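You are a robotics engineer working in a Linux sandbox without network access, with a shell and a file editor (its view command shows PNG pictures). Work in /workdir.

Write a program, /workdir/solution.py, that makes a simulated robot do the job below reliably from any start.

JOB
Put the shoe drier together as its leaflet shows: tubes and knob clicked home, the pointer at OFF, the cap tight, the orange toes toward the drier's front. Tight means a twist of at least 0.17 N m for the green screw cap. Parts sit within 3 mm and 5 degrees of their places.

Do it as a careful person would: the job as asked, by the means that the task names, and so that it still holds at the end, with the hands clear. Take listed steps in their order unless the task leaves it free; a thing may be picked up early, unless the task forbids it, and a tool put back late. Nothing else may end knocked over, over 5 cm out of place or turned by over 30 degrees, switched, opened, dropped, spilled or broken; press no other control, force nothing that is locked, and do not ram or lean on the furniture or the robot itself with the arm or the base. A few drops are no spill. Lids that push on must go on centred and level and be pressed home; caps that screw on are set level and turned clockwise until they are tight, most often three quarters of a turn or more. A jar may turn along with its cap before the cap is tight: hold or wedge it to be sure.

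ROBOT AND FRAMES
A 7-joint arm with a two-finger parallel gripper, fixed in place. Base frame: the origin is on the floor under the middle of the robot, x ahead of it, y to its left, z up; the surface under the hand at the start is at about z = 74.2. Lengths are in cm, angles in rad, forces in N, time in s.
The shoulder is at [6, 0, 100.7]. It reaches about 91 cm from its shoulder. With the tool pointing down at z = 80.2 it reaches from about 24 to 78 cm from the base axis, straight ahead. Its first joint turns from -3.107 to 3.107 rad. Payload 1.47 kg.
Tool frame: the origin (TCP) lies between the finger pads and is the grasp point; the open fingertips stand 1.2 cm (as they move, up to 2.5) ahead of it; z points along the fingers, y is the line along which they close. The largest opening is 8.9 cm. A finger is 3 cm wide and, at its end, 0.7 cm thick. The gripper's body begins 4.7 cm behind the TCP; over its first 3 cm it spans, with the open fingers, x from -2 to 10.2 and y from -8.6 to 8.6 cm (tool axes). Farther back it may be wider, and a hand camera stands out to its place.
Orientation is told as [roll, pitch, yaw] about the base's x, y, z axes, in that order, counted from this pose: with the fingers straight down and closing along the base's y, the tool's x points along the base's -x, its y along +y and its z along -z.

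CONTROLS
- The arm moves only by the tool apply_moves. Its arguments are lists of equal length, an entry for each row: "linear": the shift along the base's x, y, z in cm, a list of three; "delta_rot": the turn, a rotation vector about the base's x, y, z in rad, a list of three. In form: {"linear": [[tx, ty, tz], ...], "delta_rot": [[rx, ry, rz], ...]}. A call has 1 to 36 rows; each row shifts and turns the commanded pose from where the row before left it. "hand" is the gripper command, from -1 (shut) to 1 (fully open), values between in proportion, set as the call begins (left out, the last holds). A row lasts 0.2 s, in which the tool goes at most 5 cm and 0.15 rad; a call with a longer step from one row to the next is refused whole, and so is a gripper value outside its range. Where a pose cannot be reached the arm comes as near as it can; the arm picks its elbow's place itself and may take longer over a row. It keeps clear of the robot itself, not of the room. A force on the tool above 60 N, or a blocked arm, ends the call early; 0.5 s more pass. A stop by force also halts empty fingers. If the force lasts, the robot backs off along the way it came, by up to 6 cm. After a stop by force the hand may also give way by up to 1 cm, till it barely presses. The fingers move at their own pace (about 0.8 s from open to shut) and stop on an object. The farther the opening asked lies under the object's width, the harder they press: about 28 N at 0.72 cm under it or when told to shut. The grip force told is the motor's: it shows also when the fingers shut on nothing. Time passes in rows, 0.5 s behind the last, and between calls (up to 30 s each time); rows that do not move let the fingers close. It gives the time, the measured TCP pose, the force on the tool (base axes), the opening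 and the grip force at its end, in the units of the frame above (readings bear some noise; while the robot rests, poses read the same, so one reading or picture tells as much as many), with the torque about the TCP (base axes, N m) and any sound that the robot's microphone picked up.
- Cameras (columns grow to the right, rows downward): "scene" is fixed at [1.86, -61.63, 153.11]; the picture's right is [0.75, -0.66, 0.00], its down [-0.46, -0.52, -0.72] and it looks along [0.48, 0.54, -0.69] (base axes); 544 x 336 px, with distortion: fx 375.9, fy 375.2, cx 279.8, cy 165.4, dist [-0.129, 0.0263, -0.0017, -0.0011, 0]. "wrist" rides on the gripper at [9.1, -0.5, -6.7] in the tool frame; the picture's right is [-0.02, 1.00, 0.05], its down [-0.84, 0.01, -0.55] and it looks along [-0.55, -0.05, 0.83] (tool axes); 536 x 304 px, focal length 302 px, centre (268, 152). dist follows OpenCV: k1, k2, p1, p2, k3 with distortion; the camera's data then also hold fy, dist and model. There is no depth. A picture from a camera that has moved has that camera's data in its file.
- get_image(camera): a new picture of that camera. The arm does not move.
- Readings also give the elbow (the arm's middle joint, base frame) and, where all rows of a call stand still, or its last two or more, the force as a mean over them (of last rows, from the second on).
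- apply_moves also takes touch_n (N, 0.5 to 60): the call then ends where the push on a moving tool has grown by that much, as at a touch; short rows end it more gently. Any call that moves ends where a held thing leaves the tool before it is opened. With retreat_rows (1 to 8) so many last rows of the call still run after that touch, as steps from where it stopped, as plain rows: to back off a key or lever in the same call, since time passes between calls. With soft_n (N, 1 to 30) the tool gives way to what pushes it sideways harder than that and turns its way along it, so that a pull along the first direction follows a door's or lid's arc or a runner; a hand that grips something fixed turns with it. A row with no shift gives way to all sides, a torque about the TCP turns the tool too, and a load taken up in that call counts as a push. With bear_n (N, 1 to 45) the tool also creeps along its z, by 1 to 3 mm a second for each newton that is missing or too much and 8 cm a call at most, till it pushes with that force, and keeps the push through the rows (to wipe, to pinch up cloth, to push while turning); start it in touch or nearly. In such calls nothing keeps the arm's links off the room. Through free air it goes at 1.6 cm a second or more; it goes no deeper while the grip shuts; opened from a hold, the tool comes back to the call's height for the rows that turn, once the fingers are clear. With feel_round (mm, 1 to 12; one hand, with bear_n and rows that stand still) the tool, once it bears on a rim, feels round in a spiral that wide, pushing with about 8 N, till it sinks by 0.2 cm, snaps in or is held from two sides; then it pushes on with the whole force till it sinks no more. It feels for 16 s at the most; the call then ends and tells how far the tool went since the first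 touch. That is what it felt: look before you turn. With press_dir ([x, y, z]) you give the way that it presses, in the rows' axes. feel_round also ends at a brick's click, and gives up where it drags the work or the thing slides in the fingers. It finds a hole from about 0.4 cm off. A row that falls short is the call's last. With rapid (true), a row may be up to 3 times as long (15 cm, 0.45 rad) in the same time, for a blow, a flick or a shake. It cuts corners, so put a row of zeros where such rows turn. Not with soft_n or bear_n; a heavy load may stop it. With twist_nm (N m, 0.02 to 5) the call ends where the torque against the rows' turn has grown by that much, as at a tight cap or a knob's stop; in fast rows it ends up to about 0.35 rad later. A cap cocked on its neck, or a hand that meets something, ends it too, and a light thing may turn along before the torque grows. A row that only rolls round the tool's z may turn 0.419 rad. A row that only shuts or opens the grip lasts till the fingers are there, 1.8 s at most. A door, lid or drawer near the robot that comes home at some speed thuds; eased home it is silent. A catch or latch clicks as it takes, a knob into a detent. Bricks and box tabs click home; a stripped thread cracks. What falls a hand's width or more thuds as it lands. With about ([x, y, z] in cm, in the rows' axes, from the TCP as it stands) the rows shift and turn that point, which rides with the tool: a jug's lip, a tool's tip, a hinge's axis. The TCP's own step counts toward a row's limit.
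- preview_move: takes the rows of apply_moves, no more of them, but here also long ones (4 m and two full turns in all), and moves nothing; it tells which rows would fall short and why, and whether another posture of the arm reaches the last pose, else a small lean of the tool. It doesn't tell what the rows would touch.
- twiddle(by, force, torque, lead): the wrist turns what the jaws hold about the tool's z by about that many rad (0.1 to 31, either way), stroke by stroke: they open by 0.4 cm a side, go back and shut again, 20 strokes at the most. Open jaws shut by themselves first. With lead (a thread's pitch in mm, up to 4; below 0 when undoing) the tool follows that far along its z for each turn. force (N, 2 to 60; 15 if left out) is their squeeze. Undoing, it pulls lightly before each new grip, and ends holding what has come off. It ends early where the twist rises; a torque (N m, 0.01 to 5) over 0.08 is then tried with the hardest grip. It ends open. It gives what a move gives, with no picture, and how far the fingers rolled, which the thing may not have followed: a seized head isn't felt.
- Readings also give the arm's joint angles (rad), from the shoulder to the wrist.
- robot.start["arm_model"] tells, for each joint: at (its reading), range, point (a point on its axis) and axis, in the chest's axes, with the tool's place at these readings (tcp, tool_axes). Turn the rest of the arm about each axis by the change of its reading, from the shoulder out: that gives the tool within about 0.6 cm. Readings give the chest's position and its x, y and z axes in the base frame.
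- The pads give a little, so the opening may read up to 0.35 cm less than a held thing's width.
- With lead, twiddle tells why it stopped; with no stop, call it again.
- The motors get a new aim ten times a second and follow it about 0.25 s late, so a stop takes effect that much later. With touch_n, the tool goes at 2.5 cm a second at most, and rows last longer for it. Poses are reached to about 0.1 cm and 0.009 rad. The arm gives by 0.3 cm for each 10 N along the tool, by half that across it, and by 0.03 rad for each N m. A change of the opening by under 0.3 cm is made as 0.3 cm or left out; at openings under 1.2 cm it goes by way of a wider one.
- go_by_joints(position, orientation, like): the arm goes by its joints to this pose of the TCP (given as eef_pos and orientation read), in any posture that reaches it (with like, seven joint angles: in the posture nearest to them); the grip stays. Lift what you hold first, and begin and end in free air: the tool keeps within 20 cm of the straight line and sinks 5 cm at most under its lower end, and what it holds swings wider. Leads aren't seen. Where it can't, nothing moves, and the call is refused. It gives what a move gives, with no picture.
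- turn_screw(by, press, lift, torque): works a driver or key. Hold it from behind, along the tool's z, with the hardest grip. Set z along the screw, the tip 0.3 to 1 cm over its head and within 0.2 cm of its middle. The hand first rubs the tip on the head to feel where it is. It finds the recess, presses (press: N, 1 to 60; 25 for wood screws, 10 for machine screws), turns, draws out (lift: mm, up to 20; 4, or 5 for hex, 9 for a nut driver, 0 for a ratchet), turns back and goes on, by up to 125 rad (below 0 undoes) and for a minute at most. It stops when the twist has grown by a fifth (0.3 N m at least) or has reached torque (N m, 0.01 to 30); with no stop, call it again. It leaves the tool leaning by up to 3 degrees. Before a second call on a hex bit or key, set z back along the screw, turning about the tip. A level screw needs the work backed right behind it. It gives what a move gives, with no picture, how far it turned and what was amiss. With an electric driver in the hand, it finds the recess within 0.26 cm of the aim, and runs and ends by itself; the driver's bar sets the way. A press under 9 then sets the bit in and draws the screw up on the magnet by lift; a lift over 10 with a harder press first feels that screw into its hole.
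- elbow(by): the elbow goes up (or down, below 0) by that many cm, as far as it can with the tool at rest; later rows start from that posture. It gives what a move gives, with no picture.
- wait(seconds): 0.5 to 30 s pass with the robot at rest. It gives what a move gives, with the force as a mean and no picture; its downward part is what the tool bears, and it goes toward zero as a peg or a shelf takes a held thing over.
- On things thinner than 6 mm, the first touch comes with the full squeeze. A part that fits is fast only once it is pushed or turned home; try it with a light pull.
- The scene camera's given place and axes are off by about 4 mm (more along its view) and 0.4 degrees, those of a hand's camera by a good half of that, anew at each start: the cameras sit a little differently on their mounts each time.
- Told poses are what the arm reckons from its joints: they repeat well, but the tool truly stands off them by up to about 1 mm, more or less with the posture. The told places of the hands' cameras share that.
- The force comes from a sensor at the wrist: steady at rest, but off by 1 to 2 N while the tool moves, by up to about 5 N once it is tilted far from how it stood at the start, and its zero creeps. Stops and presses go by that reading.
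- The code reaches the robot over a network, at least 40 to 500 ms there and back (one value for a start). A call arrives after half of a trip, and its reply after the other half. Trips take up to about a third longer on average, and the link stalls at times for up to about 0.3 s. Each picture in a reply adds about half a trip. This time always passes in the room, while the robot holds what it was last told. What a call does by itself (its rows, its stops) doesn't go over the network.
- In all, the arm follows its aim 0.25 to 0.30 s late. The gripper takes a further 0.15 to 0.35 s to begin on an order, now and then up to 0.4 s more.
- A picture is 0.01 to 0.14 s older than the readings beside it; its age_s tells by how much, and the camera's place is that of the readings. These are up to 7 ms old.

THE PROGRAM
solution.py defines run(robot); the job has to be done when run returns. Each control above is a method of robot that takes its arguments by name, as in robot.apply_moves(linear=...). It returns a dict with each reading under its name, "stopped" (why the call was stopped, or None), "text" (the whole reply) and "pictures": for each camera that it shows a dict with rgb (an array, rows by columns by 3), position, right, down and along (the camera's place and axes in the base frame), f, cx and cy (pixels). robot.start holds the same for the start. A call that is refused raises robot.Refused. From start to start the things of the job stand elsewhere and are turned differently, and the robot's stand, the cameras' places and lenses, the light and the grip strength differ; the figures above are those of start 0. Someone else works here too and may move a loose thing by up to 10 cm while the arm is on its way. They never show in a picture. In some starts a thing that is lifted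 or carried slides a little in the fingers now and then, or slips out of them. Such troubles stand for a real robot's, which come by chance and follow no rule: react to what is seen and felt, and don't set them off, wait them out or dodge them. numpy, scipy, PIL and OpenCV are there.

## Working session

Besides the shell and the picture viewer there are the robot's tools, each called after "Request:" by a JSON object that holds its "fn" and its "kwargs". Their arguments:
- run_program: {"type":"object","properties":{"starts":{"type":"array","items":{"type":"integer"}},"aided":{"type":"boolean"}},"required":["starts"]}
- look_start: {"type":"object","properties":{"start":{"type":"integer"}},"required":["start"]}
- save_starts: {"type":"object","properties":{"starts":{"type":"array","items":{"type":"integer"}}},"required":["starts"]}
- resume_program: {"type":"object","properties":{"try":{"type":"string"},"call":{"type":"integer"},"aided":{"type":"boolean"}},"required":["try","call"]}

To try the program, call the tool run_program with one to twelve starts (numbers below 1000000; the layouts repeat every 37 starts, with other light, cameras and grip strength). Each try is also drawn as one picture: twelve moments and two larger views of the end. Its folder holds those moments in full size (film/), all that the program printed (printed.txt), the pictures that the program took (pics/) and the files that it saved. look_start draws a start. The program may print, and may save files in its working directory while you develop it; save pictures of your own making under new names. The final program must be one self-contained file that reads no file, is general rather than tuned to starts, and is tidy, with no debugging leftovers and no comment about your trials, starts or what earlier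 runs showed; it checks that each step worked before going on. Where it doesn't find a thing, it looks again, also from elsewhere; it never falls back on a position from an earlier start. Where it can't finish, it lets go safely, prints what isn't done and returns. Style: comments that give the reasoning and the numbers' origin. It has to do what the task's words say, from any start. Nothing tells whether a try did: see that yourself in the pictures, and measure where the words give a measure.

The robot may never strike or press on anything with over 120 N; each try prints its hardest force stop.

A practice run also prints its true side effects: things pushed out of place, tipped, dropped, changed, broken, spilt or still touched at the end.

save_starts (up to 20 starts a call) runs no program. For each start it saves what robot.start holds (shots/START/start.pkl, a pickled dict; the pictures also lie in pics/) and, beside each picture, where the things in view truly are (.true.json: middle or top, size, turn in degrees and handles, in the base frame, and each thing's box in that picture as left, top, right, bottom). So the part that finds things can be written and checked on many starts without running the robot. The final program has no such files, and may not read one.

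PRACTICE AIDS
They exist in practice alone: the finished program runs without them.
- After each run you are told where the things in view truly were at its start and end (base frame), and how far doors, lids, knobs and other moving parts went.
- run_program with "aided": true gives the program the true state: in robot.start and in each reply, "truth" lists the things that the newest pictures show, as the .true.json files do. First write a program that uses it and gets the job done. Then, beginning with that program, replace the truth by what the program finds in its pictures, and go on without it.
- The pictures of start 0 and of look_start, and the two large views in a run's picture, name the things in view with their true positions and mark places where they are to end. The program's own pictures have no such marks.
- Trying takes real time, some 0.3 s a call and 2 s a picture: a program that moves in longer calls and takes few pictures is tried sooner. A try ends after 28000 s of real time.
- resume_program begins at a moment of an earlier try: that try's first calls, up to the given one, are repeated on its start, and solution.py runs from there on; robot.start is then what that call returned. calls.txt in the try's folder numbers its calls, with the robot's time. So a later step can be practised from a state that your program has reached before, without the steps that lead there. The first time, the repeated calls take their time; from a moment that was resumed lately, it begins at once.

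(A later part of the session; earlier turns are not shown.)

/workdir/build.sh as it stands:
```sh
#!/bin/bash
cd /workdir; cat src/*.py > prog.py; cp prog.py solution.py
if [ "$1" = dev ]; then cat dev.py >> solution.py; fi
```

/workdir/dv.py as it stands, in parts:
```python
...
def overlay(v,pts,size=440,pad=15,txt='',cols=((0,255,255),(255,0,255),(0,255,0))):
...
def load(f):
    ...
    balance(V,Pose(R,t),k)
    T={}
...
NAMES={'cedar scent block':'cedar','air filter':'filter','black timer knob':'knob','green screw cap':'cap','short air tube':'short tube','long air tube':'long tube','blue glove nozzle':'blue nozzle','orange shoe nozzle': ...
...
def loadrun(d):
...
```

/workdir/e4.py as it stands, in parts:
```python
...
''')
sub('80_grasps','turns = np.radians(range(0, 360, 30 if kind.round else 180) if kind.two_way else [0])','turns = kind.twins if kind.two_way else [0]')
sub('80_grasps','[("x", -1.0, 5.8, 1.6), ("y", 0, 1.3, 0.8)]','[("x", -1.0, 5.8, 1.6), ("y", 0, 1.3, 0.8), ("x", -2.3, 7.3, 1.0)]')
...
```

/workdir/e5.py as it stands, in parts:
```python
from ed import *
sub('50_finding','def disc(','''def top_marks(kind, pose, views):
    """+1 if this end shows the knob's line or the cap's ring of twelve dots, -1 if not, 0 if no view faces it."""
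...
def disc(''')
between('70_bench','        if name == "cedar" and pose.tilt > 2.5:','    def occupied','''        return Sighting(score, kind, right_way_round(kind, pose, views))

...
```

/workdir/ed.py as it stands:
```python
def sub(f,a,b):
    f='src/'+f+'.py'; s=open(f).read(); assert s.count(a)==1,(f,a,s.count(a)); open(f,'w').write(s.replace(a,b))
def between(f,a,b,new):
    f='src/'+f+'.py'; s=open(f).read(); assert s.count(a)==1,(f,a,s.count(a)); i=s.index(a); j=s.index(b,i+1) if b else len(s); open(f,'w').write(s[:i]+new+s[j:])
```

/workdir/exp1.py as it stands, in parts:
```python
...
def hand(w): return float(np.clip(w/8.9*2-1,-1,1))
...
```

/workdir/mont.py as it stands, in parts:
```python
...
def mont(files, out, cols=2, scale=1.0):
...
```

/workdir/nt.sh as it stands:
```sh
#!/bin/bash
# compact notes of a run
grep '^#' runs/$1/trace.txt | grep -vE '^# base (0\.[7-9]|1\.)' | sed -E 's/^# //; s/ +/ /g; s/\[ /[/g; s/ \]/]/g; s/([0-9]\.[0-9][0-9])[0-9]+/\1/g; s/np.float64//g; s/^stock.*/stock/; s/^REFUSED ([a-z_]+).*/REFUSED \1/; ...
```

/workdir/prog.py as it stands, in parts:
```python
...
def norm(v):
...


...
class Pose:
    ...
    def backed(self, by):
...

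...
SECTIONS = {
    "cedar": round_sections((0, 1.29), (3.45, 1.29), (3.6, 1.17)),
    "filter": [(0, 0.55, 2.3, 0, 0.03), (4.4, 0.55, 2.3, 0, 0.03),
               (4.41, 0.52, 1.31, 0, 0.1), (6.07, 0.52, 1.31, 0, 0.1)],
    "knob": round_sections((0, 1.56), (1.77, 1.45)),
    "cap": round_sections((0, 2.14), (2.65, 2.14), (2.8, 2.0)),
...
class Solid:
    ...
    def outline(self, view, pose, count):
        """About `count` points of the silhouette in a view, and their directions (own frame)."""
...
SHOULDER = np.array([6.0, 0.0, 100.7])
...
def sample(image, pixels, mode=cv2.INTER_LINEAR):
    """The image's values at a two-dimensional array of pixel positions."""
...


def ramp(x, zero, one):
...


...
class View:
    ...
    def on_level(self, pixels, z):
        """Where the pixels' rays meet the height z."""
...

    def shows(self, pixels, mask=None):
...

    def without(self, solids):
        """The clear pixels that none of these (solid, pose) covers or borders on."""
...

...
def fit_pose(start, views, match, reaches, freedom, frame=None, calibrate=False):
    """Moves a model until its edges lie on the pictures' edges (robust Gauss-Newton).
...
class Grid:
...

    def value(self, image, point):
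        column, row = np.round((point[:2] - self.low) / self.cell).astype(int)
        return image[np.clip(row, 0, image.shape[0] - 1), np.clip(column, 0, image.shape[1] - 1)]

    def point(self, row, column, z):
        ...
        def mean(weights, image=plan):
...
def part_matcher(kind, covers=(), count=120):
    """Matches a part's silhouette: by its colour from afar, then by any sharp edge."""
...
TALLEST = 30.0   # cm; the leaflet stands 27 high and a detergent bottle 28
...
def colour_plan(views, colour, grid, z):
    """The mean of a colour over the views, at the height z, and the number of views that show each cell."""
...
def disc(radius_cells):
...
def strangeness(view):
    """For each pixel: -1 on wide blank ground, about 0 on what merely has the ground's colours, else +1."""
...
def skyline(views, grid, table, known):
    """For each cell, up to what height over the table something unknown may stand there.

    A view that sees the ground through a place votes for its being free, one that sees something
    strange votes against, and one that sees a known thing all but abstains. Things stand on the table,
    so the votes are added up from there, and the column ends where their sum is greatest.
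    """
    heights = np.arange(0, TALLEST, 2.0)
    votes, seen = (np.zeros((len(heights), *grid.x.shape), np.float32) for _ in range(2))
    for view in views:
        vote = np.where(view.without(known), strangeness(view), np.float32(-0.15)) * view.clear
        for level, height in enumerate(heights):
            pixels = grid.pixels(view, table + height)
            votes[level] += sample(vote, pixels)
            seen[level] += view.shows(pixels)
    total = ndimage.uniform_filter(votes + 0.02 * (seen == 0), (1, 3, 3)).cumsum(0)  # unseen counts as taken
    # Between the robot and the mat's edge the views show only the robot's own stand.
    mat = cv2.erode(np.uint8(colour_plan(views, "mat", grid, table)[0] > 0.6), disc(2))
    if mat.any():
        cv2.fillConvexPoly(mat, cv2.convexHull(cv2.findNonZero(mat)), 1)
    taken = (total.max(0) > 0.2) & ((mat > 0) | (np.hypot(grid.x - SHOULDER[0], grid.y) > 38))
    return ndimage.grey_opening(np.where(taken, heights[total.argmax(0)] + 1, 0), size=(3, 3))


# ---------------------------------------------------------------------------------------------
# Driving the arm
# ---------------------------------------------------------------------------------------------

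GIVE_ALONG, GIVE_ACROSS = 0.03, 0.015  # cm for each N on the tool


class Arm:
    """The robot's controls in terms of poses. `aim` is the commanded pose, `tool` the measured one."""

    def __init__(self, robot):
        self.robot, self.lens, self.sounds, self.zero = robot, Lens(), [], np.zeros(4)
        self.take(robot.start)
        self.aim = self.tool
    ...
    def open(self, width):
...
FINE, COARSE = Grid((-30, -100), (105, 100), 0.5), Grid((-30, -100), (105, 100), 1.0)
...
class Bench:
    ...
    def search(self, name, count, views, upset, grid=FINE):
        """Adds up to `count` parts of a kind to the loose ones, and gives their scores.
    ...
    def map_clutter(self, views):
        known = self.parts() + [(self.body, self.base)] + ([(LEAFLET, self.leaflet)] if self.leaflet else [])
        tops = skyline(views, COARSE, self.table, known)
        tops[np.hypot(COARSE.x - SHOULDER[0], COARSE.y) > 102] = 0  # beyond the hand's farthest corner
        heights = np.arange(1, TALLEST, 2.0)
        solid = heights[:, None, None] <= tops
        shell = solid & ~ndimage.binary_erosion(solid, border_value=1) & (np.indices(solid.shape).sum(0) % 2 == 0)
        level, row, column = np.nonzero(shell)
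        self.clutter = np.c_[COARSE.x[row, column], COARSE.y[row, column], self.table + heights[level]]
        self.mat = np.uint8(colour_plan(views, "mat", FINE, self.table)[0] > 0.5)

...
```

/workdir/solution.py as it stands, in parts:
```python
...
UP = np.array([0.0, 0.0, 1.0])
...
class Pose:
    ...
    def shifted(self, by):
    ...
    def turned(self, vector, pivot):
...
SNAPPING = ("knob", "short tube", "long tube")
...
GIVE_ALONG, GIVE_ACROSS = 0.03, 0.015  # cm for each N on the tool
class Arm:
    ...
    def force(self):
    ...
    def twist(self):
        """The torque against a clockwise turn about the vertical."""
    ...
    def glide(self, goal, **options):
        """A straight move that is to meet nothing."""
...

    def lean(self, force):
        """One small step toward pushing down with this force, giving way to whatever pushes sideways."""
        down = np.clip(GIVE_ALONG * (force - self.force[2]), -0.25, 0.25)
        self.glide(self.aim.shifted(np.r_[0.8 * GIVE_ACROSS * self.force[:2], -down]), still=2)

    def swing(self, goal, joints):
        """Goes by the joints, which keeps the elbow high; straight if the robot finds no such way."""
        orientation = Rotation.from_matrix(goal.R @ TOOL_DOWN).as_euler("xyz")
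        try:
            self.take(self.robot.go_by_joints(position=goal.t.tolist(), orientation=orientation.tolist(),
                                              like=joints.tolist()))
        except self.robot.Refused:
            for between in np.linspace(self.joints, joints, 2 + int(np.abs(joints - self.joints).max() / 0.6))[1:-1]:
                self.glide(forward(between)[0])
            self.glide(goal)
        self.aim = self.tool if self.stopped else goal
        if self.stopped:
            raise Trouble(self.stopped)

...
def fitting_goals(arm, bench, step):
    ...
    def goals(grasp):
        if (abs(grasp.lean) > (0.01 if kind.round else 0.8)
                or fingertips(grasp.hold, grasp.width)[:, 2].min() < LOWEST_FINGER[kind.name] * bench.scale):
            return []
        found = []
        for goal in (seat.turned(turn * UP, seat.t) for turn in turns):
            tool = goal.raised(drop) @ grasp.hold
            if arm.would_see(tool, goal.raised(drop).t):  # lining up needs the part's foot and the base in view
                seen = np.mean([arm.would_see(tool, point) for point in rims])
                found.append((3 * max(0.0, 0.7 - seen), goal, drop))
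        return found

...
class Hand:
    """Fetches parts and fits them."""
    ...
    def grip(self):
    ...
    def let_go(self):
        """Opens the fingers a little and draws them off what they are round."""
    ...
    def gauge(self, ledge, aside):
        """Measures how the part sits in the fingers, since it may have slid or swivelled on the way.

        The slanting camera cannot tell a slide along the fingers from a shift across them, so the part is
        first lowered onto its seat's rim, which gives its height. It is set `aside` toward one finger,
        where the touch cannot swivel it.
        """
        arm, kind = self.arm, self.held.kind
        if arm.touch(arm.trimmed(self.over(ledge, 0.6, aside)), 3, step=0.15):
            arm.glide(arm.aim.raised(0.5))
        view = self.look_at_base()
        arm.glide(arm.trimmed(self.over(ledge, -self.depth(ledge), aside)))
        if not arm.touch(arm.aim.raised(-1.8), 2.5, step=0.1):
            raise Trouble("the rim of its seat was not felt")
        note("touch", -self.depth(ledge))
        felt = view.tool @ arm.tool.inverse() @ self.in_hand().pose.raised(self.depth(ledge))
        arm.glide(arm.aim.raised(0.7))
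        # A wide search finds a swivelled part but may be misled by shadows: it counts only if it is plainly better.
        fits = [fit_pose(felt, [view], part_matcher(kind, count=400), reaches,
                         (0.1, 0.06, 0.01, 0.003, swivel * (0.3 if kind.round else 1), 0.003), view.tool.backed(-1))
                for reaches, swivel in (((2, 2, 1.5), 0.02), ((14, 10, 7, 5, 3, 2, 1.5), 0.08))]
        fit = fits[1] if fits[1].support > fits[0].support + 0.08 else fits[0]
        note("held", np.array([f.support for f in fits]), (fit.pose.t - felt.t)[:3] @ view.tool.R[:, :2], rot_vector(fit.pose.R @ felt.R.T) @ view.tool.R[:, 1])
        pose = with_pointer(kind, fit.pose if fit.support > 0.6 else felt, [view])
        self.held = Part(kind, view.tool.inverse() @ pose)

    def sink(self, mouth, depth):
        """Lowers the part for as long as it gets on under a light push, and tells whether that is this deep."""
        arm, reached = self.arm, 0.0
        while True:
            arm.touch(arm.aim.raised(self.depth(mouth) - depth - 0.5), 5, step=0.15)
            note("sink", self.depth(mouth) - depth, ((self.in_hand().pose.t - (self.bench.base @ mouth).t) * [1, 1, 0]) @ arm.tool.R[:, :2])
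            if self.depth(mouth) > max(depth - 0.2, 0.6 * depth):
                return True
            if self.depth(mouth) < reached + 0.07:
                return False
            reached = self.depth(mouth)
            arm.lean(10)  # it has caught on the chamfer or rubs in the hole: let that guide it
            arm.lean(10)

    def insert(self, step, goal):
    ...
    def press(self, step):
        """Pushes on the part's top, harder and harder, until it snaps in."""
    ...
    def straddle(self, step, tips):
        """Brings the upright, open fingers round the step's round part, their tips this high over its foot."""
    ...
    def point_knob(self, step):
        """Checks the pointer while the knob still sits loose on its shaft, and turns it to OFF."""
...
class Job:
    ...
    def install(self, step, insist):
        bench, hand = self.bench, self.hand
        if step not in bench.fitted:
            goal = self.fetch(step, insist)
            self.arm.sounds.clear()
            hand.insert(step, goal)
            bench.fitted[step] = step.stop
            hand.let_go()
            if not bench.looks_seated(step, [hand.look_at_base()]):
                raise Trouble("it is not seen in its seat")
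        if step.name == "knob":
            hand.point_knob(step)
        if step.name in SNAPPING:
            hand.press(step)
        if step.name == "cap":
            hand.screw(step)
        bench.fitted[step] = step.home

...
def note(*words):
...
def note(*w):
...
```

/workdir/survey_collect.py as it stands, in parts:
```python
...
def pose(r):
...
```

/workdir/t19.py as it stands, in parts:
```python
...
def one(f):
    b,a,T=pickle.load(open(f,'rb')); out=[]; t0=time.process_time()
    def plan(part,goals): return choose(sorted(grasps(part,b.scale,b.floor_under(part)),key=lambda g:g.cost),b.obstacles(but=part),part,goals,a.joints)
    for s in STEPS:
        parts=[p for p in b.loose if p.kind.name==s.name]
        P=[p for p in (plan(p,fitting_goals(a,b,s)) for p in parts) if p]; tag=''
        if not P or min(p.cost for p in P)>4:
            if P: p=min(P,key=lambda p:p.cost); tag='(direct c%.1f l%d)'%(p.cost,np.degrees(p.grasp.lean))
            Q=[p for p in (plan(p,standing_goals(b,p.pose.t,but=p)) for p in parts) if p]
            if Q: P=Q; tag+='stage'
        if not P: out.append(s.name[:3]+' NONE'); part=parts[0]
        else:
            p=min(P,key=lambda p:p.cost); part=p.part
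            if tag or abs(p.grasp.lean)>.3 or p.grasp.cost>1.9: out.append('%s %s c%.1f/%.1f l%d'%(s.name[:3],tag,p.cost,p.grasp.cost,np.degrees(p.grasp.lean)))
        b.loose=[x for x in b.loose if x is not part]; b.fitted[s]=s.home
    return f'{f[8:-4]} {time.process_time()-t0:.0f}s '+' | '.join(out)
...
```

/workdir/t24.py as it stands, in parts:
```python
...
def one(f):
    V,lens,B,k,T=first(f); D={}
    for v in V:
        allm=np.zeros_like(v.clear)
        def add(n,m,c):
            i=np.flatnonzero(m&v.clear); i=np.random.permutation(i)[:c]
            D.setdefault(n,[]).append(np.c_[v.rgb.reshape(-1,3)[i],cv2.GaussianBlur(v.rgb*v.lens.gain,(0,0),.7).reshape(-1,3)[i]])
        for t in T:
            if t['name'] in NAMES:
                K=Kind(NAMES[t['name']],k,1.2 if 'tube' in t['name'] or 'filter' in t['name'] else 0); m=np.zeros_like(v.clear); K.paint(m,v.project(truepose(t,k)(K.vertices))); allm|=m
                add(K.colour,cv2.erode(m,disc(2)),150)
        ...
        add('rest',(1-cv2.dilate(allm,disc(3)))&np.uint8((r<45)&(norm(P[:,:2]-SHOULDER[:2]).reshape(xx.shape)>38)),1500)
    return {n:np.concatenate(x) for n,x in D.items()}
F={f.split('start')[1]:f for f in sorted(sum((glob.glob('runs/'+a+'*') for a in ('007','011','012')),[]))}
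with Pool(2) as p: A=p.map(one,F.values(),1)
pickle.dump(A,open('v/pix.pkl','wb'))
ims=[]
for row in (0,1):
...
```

View /workdir/v/a.png

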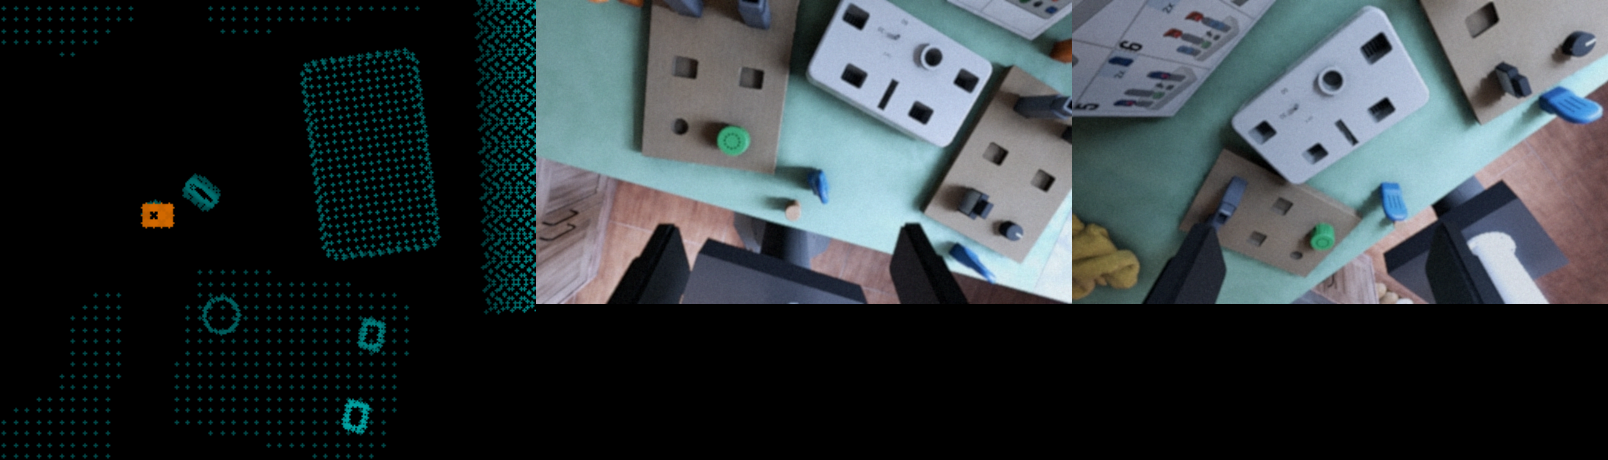

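```bash
cd /workdir && cat > e6.py <<'EOF'
from ed import *
sub('40_views','''    return {
        "blue": ramp(0.6 * blue - 0.8 * red, 0.28, 0.48) * ramp(blue, 0.1, 0.2) * ramp(red, -0.1, -0.2),
        "green": ramp(green, 0.36, 0.52) * ramp(blue, -0.1, -0.2) * ramp(red, -0.15, -0.3),
        "orange": ramp(warm, 0.38, 0.58) * ramp(red, 0.18, 0.3) * ramp(blue, -0.2, -0.3),
''','''    glare = ramp(soft.max(2), 175, 240)  # near white, the camera washes colours out
    faded, paled = 1 - 0.75 * glare, 1 - 0.5 * glare
    return {
        "blue": (ramp((0.6 * blue - 0.8 * red) / faded, 0.28, 0.48) * ramp(blue / faded, 0.1, 0.2)
                 * ramp(red / faded, -0.1, -0.2)),
        "green": ramp(green / paled, 0.36, 0.52) * ramp(blue / paled, -0.1, -0.2) * ramp(red / paled, -0.15, -0.3),
        "orange": ramp(warm / faded, 0.38, 0.58) * ramp(red / faded, 0.18, 0.3) * ramp(blue / faded, -0.2, -0.3),
''')
between('50_finding','    heights = np.arange(0, TALLEST, 2.0)\n    votes',None,'''    mat = cv2.erode(np.uint8(colour_plan(views, "mat", grid, table)[0] > 0.6), disc(2))
    if mat.any():
        cv2.fillConvexPoly(mat, cv2.convexHull(cv2.findNonZero(mat)), 1)
    # Between the robot and the mat's edge the views show only the floor and the robot's own stand.
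    worktop = (mat > 0) | (np.hypot(grid.x - SHOULDER[0], grid.y) > 38)
    heights = np.arange(0, TALLEST, 2.0)
    votes, seen = (np.zeros((len(heights), *grid.x.shape), np.float32) for _ in range(2))
    for view in views:
        ground = view.on_level(np.argwhere(view.grey >= 0)[:, ::-1], table)
        telling = view.without(known) & grid.value(worktop, ground).reshape(view.grey.shape)
        vote = np.where(telling, strangeness(view), np.float32(-0.15)) * view.clear
        for level, height in enumerate(heights):
            pixels = grid.pixels(view, table + height)
            votes[level] += sample(vote, pixels)
            seen[level] += view.shows(pixels)
    total = ndimage.uniform_filter(votes + 0.02 * (seen == 0), (1, 3, 3)).cumsum(0)  # unseen counts as taken
    taken = (total.max(0) > 0.2) & worktop
    return ndimage.grey_opening(np.where(taken, heights[total.argmax(0)] + 1, 0), size=(3, 3))

''')
sub('40_views','''    def value(self, image, point):
        column, row = np.round((point[:2] - self.low) / self.cell).astype(int)
''','''    def value(self, image, points):
        column, row = np.round((points[..., :2] - self.low) / self.cell).astype(int).T
''')
sub('70_bench','''# beyond the hand's farthest corner
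''','''# beyond the hand's farthest corner
        for x, y, _ in (pose(kind.middle) for kind, pose in self.loose):
            tops[np.hypot(COARSE.x - x, COARSE.y - y) < 3] = 0  # where a part stands, nothing else does
''')
EOF
python3 e6.py && ./build.sh dev && time python3 t15.py 007 011 012 && sed -i 's/standing_goals(b,p.pose.t,but=p)/resting_goals(b,p,UPRIGHT)/' t19.py && python3 t19.py
```

```text
011_start0 12/12 23s fil 0.82 sho 0.85 FP kno 0.63 kno 0.61
007_start13 12/12 18s fil 0.81 sho 0.82 FP kno 0.64 kno 0.60
007_start19 12/12 20s kno 0.77 sho 0.78 FP kno 0.59 kno 0.59
007_start2 12/12 19s lon 0.74 kno 0.80 FP 
007_start21 12/12 18s cap 0.80 lon 0.81 FP kno 0.58 kno 0.56
007_start24 12/12 21s fil 0.79 sho 0.85 FP kno 0.59 lon 0.58
011_start3 12/12 20s fil 0.80 lon 0.81 FP kno 0.58 kno 0.57
007_start34 12/12 22s fil 0.80 sho 0.80 FP kno 0.64 kno 0.61
012_start4 12/11 36s ced 0.69 lon 0.74 FP cap 0.88
011_start5 12/12 19s lon 0.79 sho 0.81 FP kno 0.63 kno 0.62
012_start6 12/12 22s lon 0.73 cap 0.80 FP kno 0.61 kno 0.61
011_start8 12/12 22s fil 0.79 lon 0.81 FP lon 0.66 kno 0.61
011_start1 12/12 20s kno 0.79 lon 0.79 FP kno 0.63 kno 0.56
011_start10 12/12 25s lon 0.80 sho 0.84 FP kno 0.62 kno 0.61
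012_start7 12/12 20s kno 0.80 lon 0.81 FP kno 0.55
011_start9 12/12 25s sho 0.82 fil 0.82 FP kno 0.55
012_start11 12/12 24s lon 0.84 fil 0.85 FP kno 0.59 kno 0.58
012_start12 12/12 23s lon 0.76 sho 0.80 FP kno 0.63 kno 0.62
012_start14 12/12 24s lon 0.85 cap 0.86 FP kno 0.61 kno 0.60
012_start15 12/12 21s lon 0.83 fil 0.83 FP kno 0.62 kno 0.61
012_start16 12/12 70s fil 0.72 sho 0.76 FP 
start13 3s blu  c2.3/2.1 l29 | ora  c1.8/1.6 l22
start19 3s ora  c2.6/2.1 l29
start2 2s 
start21 2s 
start24 4s blu (direct c6.3 l37)stage c7.3/6.1 l37 | ora  c1.9/1.6 l22
start34 3s 
start0 2s 
start1 3s 
start10 3s cap (direct c4.4 l0)stage c2.0/1.0 l-14
start3 3s 
start4 4s cap NONE
start5 3s blu  c2.3/2.1 l-29
start6 3s ced stage c2.3/1.0 l14
start7 3s 
start8 2s 
start9 3s 
start11 3s ced  c4.0/2.8 l0
start12 3s ced stage c2.2/1.0 l14
start14 3s 
start15 3s 
start16 8s ced stage c3.2/1.6 l22 | kno stage c5.7/3.1 l-22 | ora (direct c5.8 l45)stage c6.3/3.1 l-45
real	5m16.363s
user	9m28.353s
sys	0m2.460s
```

```bash
cd /workdir && cat > t27.py <<'EOF'
from dv import *
for d in sorted(glob.glob('runs/01[12]*')):
    L=pickle.load(open(d+'/log.pkl','rb')); out=[]; last=None
    i0=[i for i,l in enumerate(L) if l['held'] and l['held'][0]=='knob'][-1]
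    for i,l in enumerate(L[i0:],i0):
        T={t['name']:t for t in l['truth'] or []}
        if 'black timer knob' in T and 'shoe drier base' in T:
            x=(T['black timer knob']['yaw'],T['shoe drier base']['yaw'],T['black timer knob']['centre'][2])
            if x!=last: out.append('%d:%g(%g)'%(i-i0,(x[0]-x[1]+180)%360-180,x[2])); last=x
    p=[l.split()[2][:4] for l in open(d+'/trace.txt') if l.startswith('# pointer')]
    print(d[5:],' '.join(out),'| p',*p)
EOF
python3 t27.py; ./nt.sh 012_start7 | grep -E "^PLAN (orange|cedar|filter)" | cut -c1-1100;  ./nt.sh 012_start11 | grep -E "^PLAN (cap)" | cut -c1-700
```

```text
011_start0 0:0(82.2) 1:0(80.8) 3:0(80.7) | p -0.2
011_start1 0:0(82.4) 1:-1(80.8) 3:-1(80.7) 7:0(80.7) | p -0.5
011_start10 0:4(83.7) 1:4(82.2) 3:-2(82.2) 4:1(82.2) 5:1(82.1) 10:0(82.1) | p 3.67 -3.5 -0.0
011_start3 0:-1(82.1) 1:-1(80.6) 4:0(80.6) 5:0(80.5) | p -1.5 -1.7 1.19
011_start4 0:0(82.2) 1:-1(80.6) 3:-1(80.5) | p -0.1
011_start5 0:-1(81.8) 1:-1(80.4) 3:1(80.4) 4:1(80.2) | p -1.8 1.25
011_start6 0:10(83) 1:10(81.5) 3:1(81.5) 4:0(81.4) 8:0(81.4) | p 10.6 -0.2
011_start7 0:-1(82.4) 1:-1(80.9) 3:-1(80.8) | p -0.7
011_start8 0:1(83.3) 1:1(81.7) 3:0(81.7) 4:2(81.7) 5:2(81.6) | p 2.57 -2.2 2.30
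011_start9 0:0(82) 1:0(80.5) 3:0(80.4) 13:1(80.4) 27:0(80.4) | p 0.32
012_start11 0:1(83.6) 1:0(82.1) 3:1(82) 10:0(82) | p -0.8
012_start12 0:4(83.5) 1:4(82) 3:1(82) 4:1(81.9) | p 2.41 1.00
012_start14 0:1(83.4) 1:0(81.8) 3:0(81.6) | p -0.1
012_start15 0:0(82.1) 1:1(80.7) 3:-3(80.6) 7:-4(80.6) | p 0.23
012_start16 0:1(82.2) 1:1(80.6) 3:1(80.5) 77:1(80.5) 83:1(80.5) | p 0.72
012_start4 0:-1(82.2) 1:-1(80.6) 3:-1(80.5) | p 0.43
012_start6 0:0(83) 1:1(81.5) 3:-2(81.4) 7:-3(81.4) 8:-2(81.4) 51:-3(81.4) | p 1.94
012_start7 0:2(82.4) 1:2(80.9) 3:-1(80.9) 4:0(80.8) | p 2.39 -1.7
PLAN cedar True .20 .00 .00|refit cedar .87 [-.01 .03 .]|grip -.04|touch .00|held [.83 .88] [.04 -.01] -.00|sink -2.02 [.02 .01]|sink -2.00 [.03 .00]|sink -1.99 [.02 .04]|sink -1.99 [.01 .06]|sink .01 [.12 -.07]|in seat .88 [-.01 .00 -.09]
PLAN filter True 1.48 .00 .00|refit filter .81 [.09 -.02 .]|grip .15|touch -.06|held [.70 .37] [-.10 .01] -.03|sink -3.67 [-.01 .08]|sink -3.58 [-.06 .06]|sink -1.55 [-.03 .05]|sink -1.33 [-.05 .02]|sink -.01 [.01 .03]|in seat .82 [.01 .01 .03]
PLAN orange nozzle True .21 .00 .00|refit orange nozzle .88 [-.04 -.08 -.]|grip -.01|touch .01|held [.95 .93] [-.06 .01] -.03|sink -.02 [.06 .02]|in seat .88
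PLAN orange nozzle True .29 .00 .00|refit orange nozzle .87 [.05 .07 .]|grip -.01|touch -.00|held [.89 .77] [.07 .01] .01|sink -1.48 [-.04 .05]|sink -1.47 [-.03 -.04]|sink -1.34 [.09 -.00]|sink -1.32 [.09 -.01]|sink -1.50 [-.12 .01]|touch .00|held [.93 .81] [-.00 -.00] -.00|sink -1.46 [-.04 -.08]|sink -1.46 [.01 .15]|sink -1.45 [-.00 -.10]|sink -1.43 [-.06 -.10]|sink -1.51 [.32 -.04]|sink -1.51 [-.27 -.02]|touch -.01|held [.92 .94] [.08 -.00] .01|sink -1.39 [.02 -.04]|sink -1.33 [-.11 -.03]|sink -1.59 [.21 .14]|sink -1.38 [-.12 -.06]|sink -1.42 [-.15 -.12]|sink -1.41 [-.19 .00]|sink -1.25 [-.14 .01]|sink -.20 [-.11 .01]|in seat .91|in seat .76|in seat .54|in seat .88|in seat .86|cpu 38.90|
PLAN cap True .04 .00 .00|refit cap .96 [.00 -.03 .]|grip .06|touch .07|held [.52 .78] [-.11 .05] -.06|sink -.49 [-.01 .15]|sink -.50 [.00 -.04]|sink -.53 [.15 .00]|sink -.30 [-.20 -.00]|touch .10|held [.59 .67] [-.08 -.02] -.04|sink -.49 [-.00 .03]|sink -.49 [-.02 .13]|sink -.50 [.00 -.17]|sink -.51 [.31 .02]|sink .08 [-.15 .03]|in seat .99 [-.04 -.05 .16]|grip .01|grip -.04|grip .01|twists [.1 .12 .12 .13 .14 .15 .14 .16 .17 .18 .18 .19 .19 .21 .2 .19 .2 .2 .2 .2 .42 .76]|top -.01
```

```bash
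cd /workdir && n=$(grep -n "PLAN orange" runs/012_start7/trace.txt | tail -1 | cut -d: -f1); tail -n +$n runs/012_start7/trace.txt | sed -E 's/ t=[0-9.]+//; s/ w=.*ez=[0-9.]+//; s/mF=None //; s/apply //; s/(the push|a touch|touch:).*/STOP/' | awk 'NR>18' | grep -vE "^# base" | grep -E "F=\[[^]]*, [0-9]*[2-9]\.[0-9]\]|F=\[[^]]*, 1[01]\.[0-9]\]|^#|look" | cut -c1-135 | head -48; cat > t28.py <<'EOF'
from dv import *
R=loadrun(sys.argv[1]); rs=[r for r in R if r.held and r.held.kind.name.startswith(sys.argv[2])]; ims=[]
for r in [rs[i] for i in eval(sys.argv[3])]:
    p=r.v.tool@r.held.pose; P=[p(r.held.kind.outline(r.v,p,80)[0])]
    near=min(r.parts,key=lambda q:norm((q.pose.t-p.t)[:2])); o=near.pose(near.kind.outline(r.v,near.pose,120)[0]); P.append(o[o[:,2]>p.t[2]-5])
    ims.append(overlay(r.v,P,500,15,str(r.i)))
    print(r.i,'est',p.t,np.degrees(p.yaw).round(1),p.R[:2,2],'seat',near.pose.t,np.degrees(near.pose.yaw).round(1))
    for t in r.truth:
        if norm(np.array(t['centre'][:2])-p.t[:2])<2.5: print('   ',{k:v for k,v in t.items() if k in('name','centre','yaw','tilt','foot_top_z')})
mont(ims,'v/a.png',3,1.0)
EOF
python3 t28.py 012_start7 ora '[-7,-4,-1]'
```

```text
  437 look[80]
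# touch -0.005
# held [0.898 0.779] [0.075 0.01 ] 0.012
  442 look[81]
# sink -1.486 [-0.043  0.05 ]
# sink -1.479 [-0.037 -0.048]
# sink -1.341 [ 0.099 -0.008]
  451 {} p=[56.24, -4.93, 97.16] o=[0.002, -0.012, 0.199] F=[0.1, 0.3, 2.8] mF=[0.07, 0.34, 2.86] T=[0.17, -0.12, -0.04]  
  452 {} p=[56.27, -4.94, 97.15] o=[0.002, -0.012, 0.196] F=[-2.0, 0.1, 6.0] mF=[-2.1, 0.08, 6.07] T=[0.19, -0.03, -0.11]  
# sink -1.324 [ 0.093 -0.012]
# sink -1.506 [-0.121  0.013]
  459 look[82]
  461 look[83]
# touch 0.001
# held [0.933 0.818] [-0.007 -0.009] -0.001
  466 look[84]
# sink -1.464 [-0.048 -0.087]
# sink -1.465 [0.01  0.151]
# sink -1.455 [-0.006 -0.103]
  475 {} p=[56.38, -5.0, 97.28] o=[0.004, -0.012, 0.202] F=[-1.2, 0.0, 3.4] mF=[-1.18, -0.08, 3.31] T=[0.1, 0.07, -0.01]  
  476 {} p=[56.38, -5.0, 97.27] o=[0.004, -0.012, 0.202] F=[-2.5, 0.1, 6.5] mF=[-2.53, 0.08, 6.4] T=[0.1, 0.15, -0.03]  
# sink -1.435 [-0.067 -0.105]
# sink -1.515 [ 0.326 -0.047]
# sink -1.515 [-0.279 -0.023]
  486 look[85]
  488 look[86]
# touch -0.014
# held [0.929 0.945] [ 0.087 -0.007] 0.011
  493 look[87]
# sink -1.394 [ 0.024 -0.047]
  496 {} p=[56.37, -4.94, 97.21] o=[0.005, -0.019, 0.194] F=[-1.3, 0.0, 2.9] mF=[-1.38, -0.03, 3.02] T=[0.02, 0.07, -0.02]  
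  497 {} p=[56.37, -4.94, 97.19] o=[0.005, -0.017, 0.192] F=[-2.6, 0.2, 5.9] mF=[-2.63, 0.12, 6.03] T=[0.0, 0.12, -0.04]  
# sink -1.330 [-0.118 -0.037]
# sink -1.592 [0.21  0.146]
# sink -1.386 [-0.127 -0.065]
  505 {} p=[56.57, -4.97, 97.23] o=[0.007, -0.023, 0.194] F=[-1.3, 0.8, 3.7] mF=[-1.35, 0.6, 3.58] T=[0.11, -0.01, 0.01]  
  506 {} p=[56.56, -4.97, 97.22] o=[0.007, -0.025, 0.194] F=[-1.0, 1.0, 5.4] mF=[-1.15, 1.09, 5.42] T=[0.15, -0.03, -0.02]  
# sink -1.426 [-0.15  -0.123]
# sink -1.412 [-0.194  0.003]
  511 {} p=[56.52, -4.83, 97.22] o=[0.004, -0.026, 0.199] F=[0.1, -1.4, 2.9] mF=[-0.03, -1.41, 2.9] T=[-0.05, -0.07, -0.04]  
  512 {} p=[56.53, -4.84, 97.21] o=[0.004, -0.026, 0.199] F=[-1.0, -1.3, 5.8] mF=[-1.18, -1.2, 5.8] T=[-0.07, 0.0, -0.04]  
# sink -1.256 [-0.149  0.013]
# sink -0.200 [-0.114  0.01 ]
  519 look[88]
# in seat 0.913
  523 look[89]
  525 look[90]
  527 look[91]
81 est [57.171 -4.732 91.453] -78.6 [0.005 0.002] seat [57.266 -4.689 77.59 ] -78.3
    {'name': 'orange shoe nozzle', 'centre': [56.1, -4.9, 95.5], 'yaw': -76.0, 'tilt': 0, 'foot_top_z': [91.4, 99.5]}
    {'name': 'long air tube', 'centre': [57.3, -4.6, 84.3], 'yaw': 102.0, 'tilt': 0, 'foot_top_z': [77.6, 90.9]}
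84 est [57.219 -4.621 91.43 ] -78.2 [-0.001 -0.002] seat [57.264 -4.673 77.59 ] -78.3
    {'name': 'orange shoe nozzle', 'centre': [56.1, -4.8, 95.4], 'yaw': -76.0, 'tilt': 1, 'foot_top_z': [91.4, 99.5]}
    {'name': 'long air tube', 'centre': [57.3, -4.6, 84.3], 'yaw': 102.0, 'tilt': 0, 'foot_top_z': [77.6, 90.9]}
87 est [57.2   -4.671 91.428] -78.5 [0.    0.004] seat [57.259 -4.693 77.59 ] -78.4
    {'name': 'orange shoe nozzle', 'centre': [56.1, -4.8, 95.4], 'yaw': -77.0, 'tilt': 0, 'foot_top_z': [91.4, 99.5]}
    {'name': 'long air tube', 'centre': [57.3, -4.6, 84.3], 'yaw': 102.0, 'tilt': 0, 'foot_top_z': [77.6, 90.9]}
```

View /workdir/v/a.png

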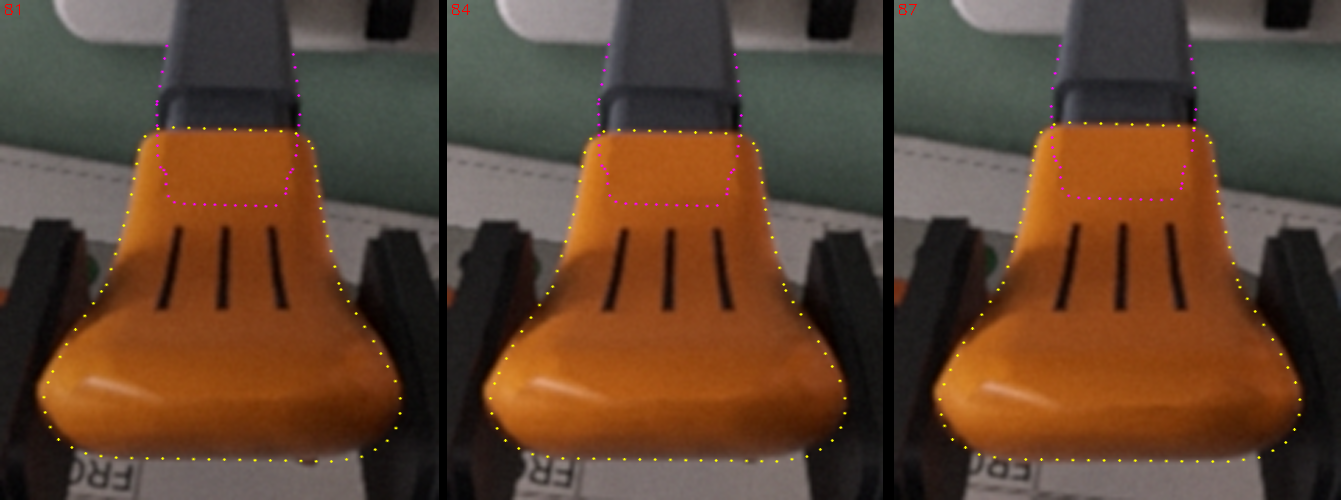

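```bash
cd /workdir && cat > t29.py <<'EOF'
from dv import *
from multiprocessing import Pool
def one(d):
    R=loadrun(d[5:]); out=[]
    T=open(d+'/trace.txt').read().split('\n'); last=None; idx=[]
    for l in T:
        m=re.search(r'look\[(\d+)\]',l)
        if m: last=int(m.group(1))
        if l.startswith('# held'): idx.append(last)
    seen=set()
    for i in idx:
        if i-3 in idx: continue
        r=R[i]; h=R[i+1].held
        if not h: continue
        p=r.v.tool@h.pose; k=h.kind
        t=[t for t in r.truth or [] if NAMES.get(t['name'])==k.name and norm(np.array(t['centre'][:2])-p.t[:2])<2.5]
        if not t or k.round: continue
        e=lambda q:(np.degrees(q.yaw)-t[0]['yaw']+90)%180-90
        row=[e(p)]
        for roll,yaw in ((.003,.015),(.003,.04),(.01,.04)):
            f=fit_pose(p,[r.v],part_matcher(k,count=400),(3,2,2,1.5),(.1,.06,.01,roll,.02,yaw),r.v.tool.backed(-1)); row.append(e(f.pose))
        out.append((k.name,d[5:],row))
    return out
with Pool(2) as p: A=sum(p.map(one,sorted(glob.glob('runs/01[12]*')),1),[])
for n in SECTIONS:
    X=np.array([r for k,_,r in A if k==n])
    if len(X): print(n,len(X),'mean',X.mean(0).round(2),'rms',np.sqrt((X**2).mean(0)).round(2),'max',abs(X).max(0).round(1))
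print([(k[:3],d,np.round(r,1).tolist()) for k,d,r in A if max(map(abs,r))>1.6])
EOF
python3 t29.py
```

```text
filter 18 mean [-0.07 -0.03  0.07 -0.05] rms [0.32 0.35 0.59 0.59] max [0.5 0.8 1.9 1.4]
short tube 36 mean [-0.07 -0.11 -0.19 -0.28] rms [0.31 0.36 0.58 0.6 ] max [0.6 0.8 1.5 1.3]
long tube 35 mean [-0.04 -0.11 -0.31 -0.37] rms [0.36 0.37 0.59 0.67] max [0.7 0.7 1.5 1.7]
blue nozzle 32 mean [-0.06 -0.18 -0.43 -0.65] rms [0.31 0.63 0.99 1.16] max [0.6 2.1 2.6 3.2]
orange nozzle 30 mean [-0.08 -0.24 -0.37 -0.48] rms [0.73 0.52 0.75 0.79] max [2.5 1.3 1.8 1.8]
[('lon', '011_start3', [-0.2, -0.2, -0.4, -1.6]), ('fil', '011_start7', [0.2, 0.8, 1.9, 1.4]), ('blu', '011_start7', [0.6, 0.0, -0.3, -2.0]), ('blu', '012_start12', [0.4, 0.6, -1.7, -1.9]), ('lon', '012_start14', [0.3, 0.2, -0.8, -1.7]), ('blu', '012_start14', [-0.6, -2.1, -2.6, -2.6]), ('blu', '012_start4', [-0.2, -0.8, -2.4, -3.2]), ('ora', '012_start4', [0.6, -1.3, -1.8, -1.8]), ('ora', '012_start7', [-2.5, -1.0, -0.2, -0.2])]
```

```bash
cd /workdir && cat > e7.py <<'EOF'
from ed import *
between('60_arm','    def lean(','    def swing(','''    def lean(self, force, pliant=False):
        """One small step toward pushing down with this force, giving way to whatever pushes sideways and,
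        if `pliant`, to a twist."""
        down = np.clip(GIVE_ALONG * (force - self.force[2]), -0.25, 0.25)
        aim = self.aim.turned(pliant * np.clip(0.15 * self.twist, -0.015, 0.015) * UP, self.aim.t)
        self.glide(aim.shifted(np.r_[0.8 * GIVE_ACROSS * self.force[:2], -down]), still=2)

''')
sub('88_hand','''            arm.lean(10)  # it has caught on the chamfer or rubs in the hole: let that guide it
            arm.lean(10)
''','''            for _ in range(3):  # it has caught on the chamfer or rubs in the hole: let that guide it
                arm.lean(11, pliant=True)
''')
between('88_hand','        # A wide search finds','        fit = fits[1]','''        # The pads square up every part but the orange nozzle, whose flanks are rounded.
        skew = 0.012 if kind.name == "orange nozzle" else 0.003
        # A wide search finds a swivelled part but may be misled by shadows: it counts only if it is plainly better.
        fits = [fit_pose(felt, [view], part_matcher(kind, count=400), reaches,
                         (0.1, 0.06, 0.01, 0.003, swivel * (0.3 if kind.round else 1), skew), view.tool.backed(-1))
                for reaches, swivel in (((2, 2, 1.5), 0.02), ((14, 10, 7, 5, 3, 2, 1.5), 0.08))]
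''')
sub('80_grasps','(0.01 if kind.round else 0.8)','(0.01 if kind.round else 0.55)')
sub('90_job','''        if step.name == "knob":
            hand.point_knob(step)
        if step.name in SNAPPING:
            hand.press(step)
''','''        if step.name == "knob":
            hand.point_knob(step)
        if step.name in SNAPPING:
            hand.press(step)
        if step.name == "knob":
            hand.point_knob(step)
''')
EOF
python3 e7.py && cat >> dev_lay.py <<'EOF'
_press = Hand.press
def _p(self, step):
    _press(self, step)
    if step.name == 'knob':
        self.straddle(step, 0.5); self.grip(); self.arm.glide(self.arm.aim.turned(0.15 * UP * (1 if self.arm.tool.t[1] > 10 else -1), self.arm.aim.t), turn=0.05); self.let_go(); note('KNOBTURNED')
Hand.press = _p
EOF
./build.sh dev && cat dev_lay.py >> solution.py && python3 -c "import solution"
```

```text
(no output)
```

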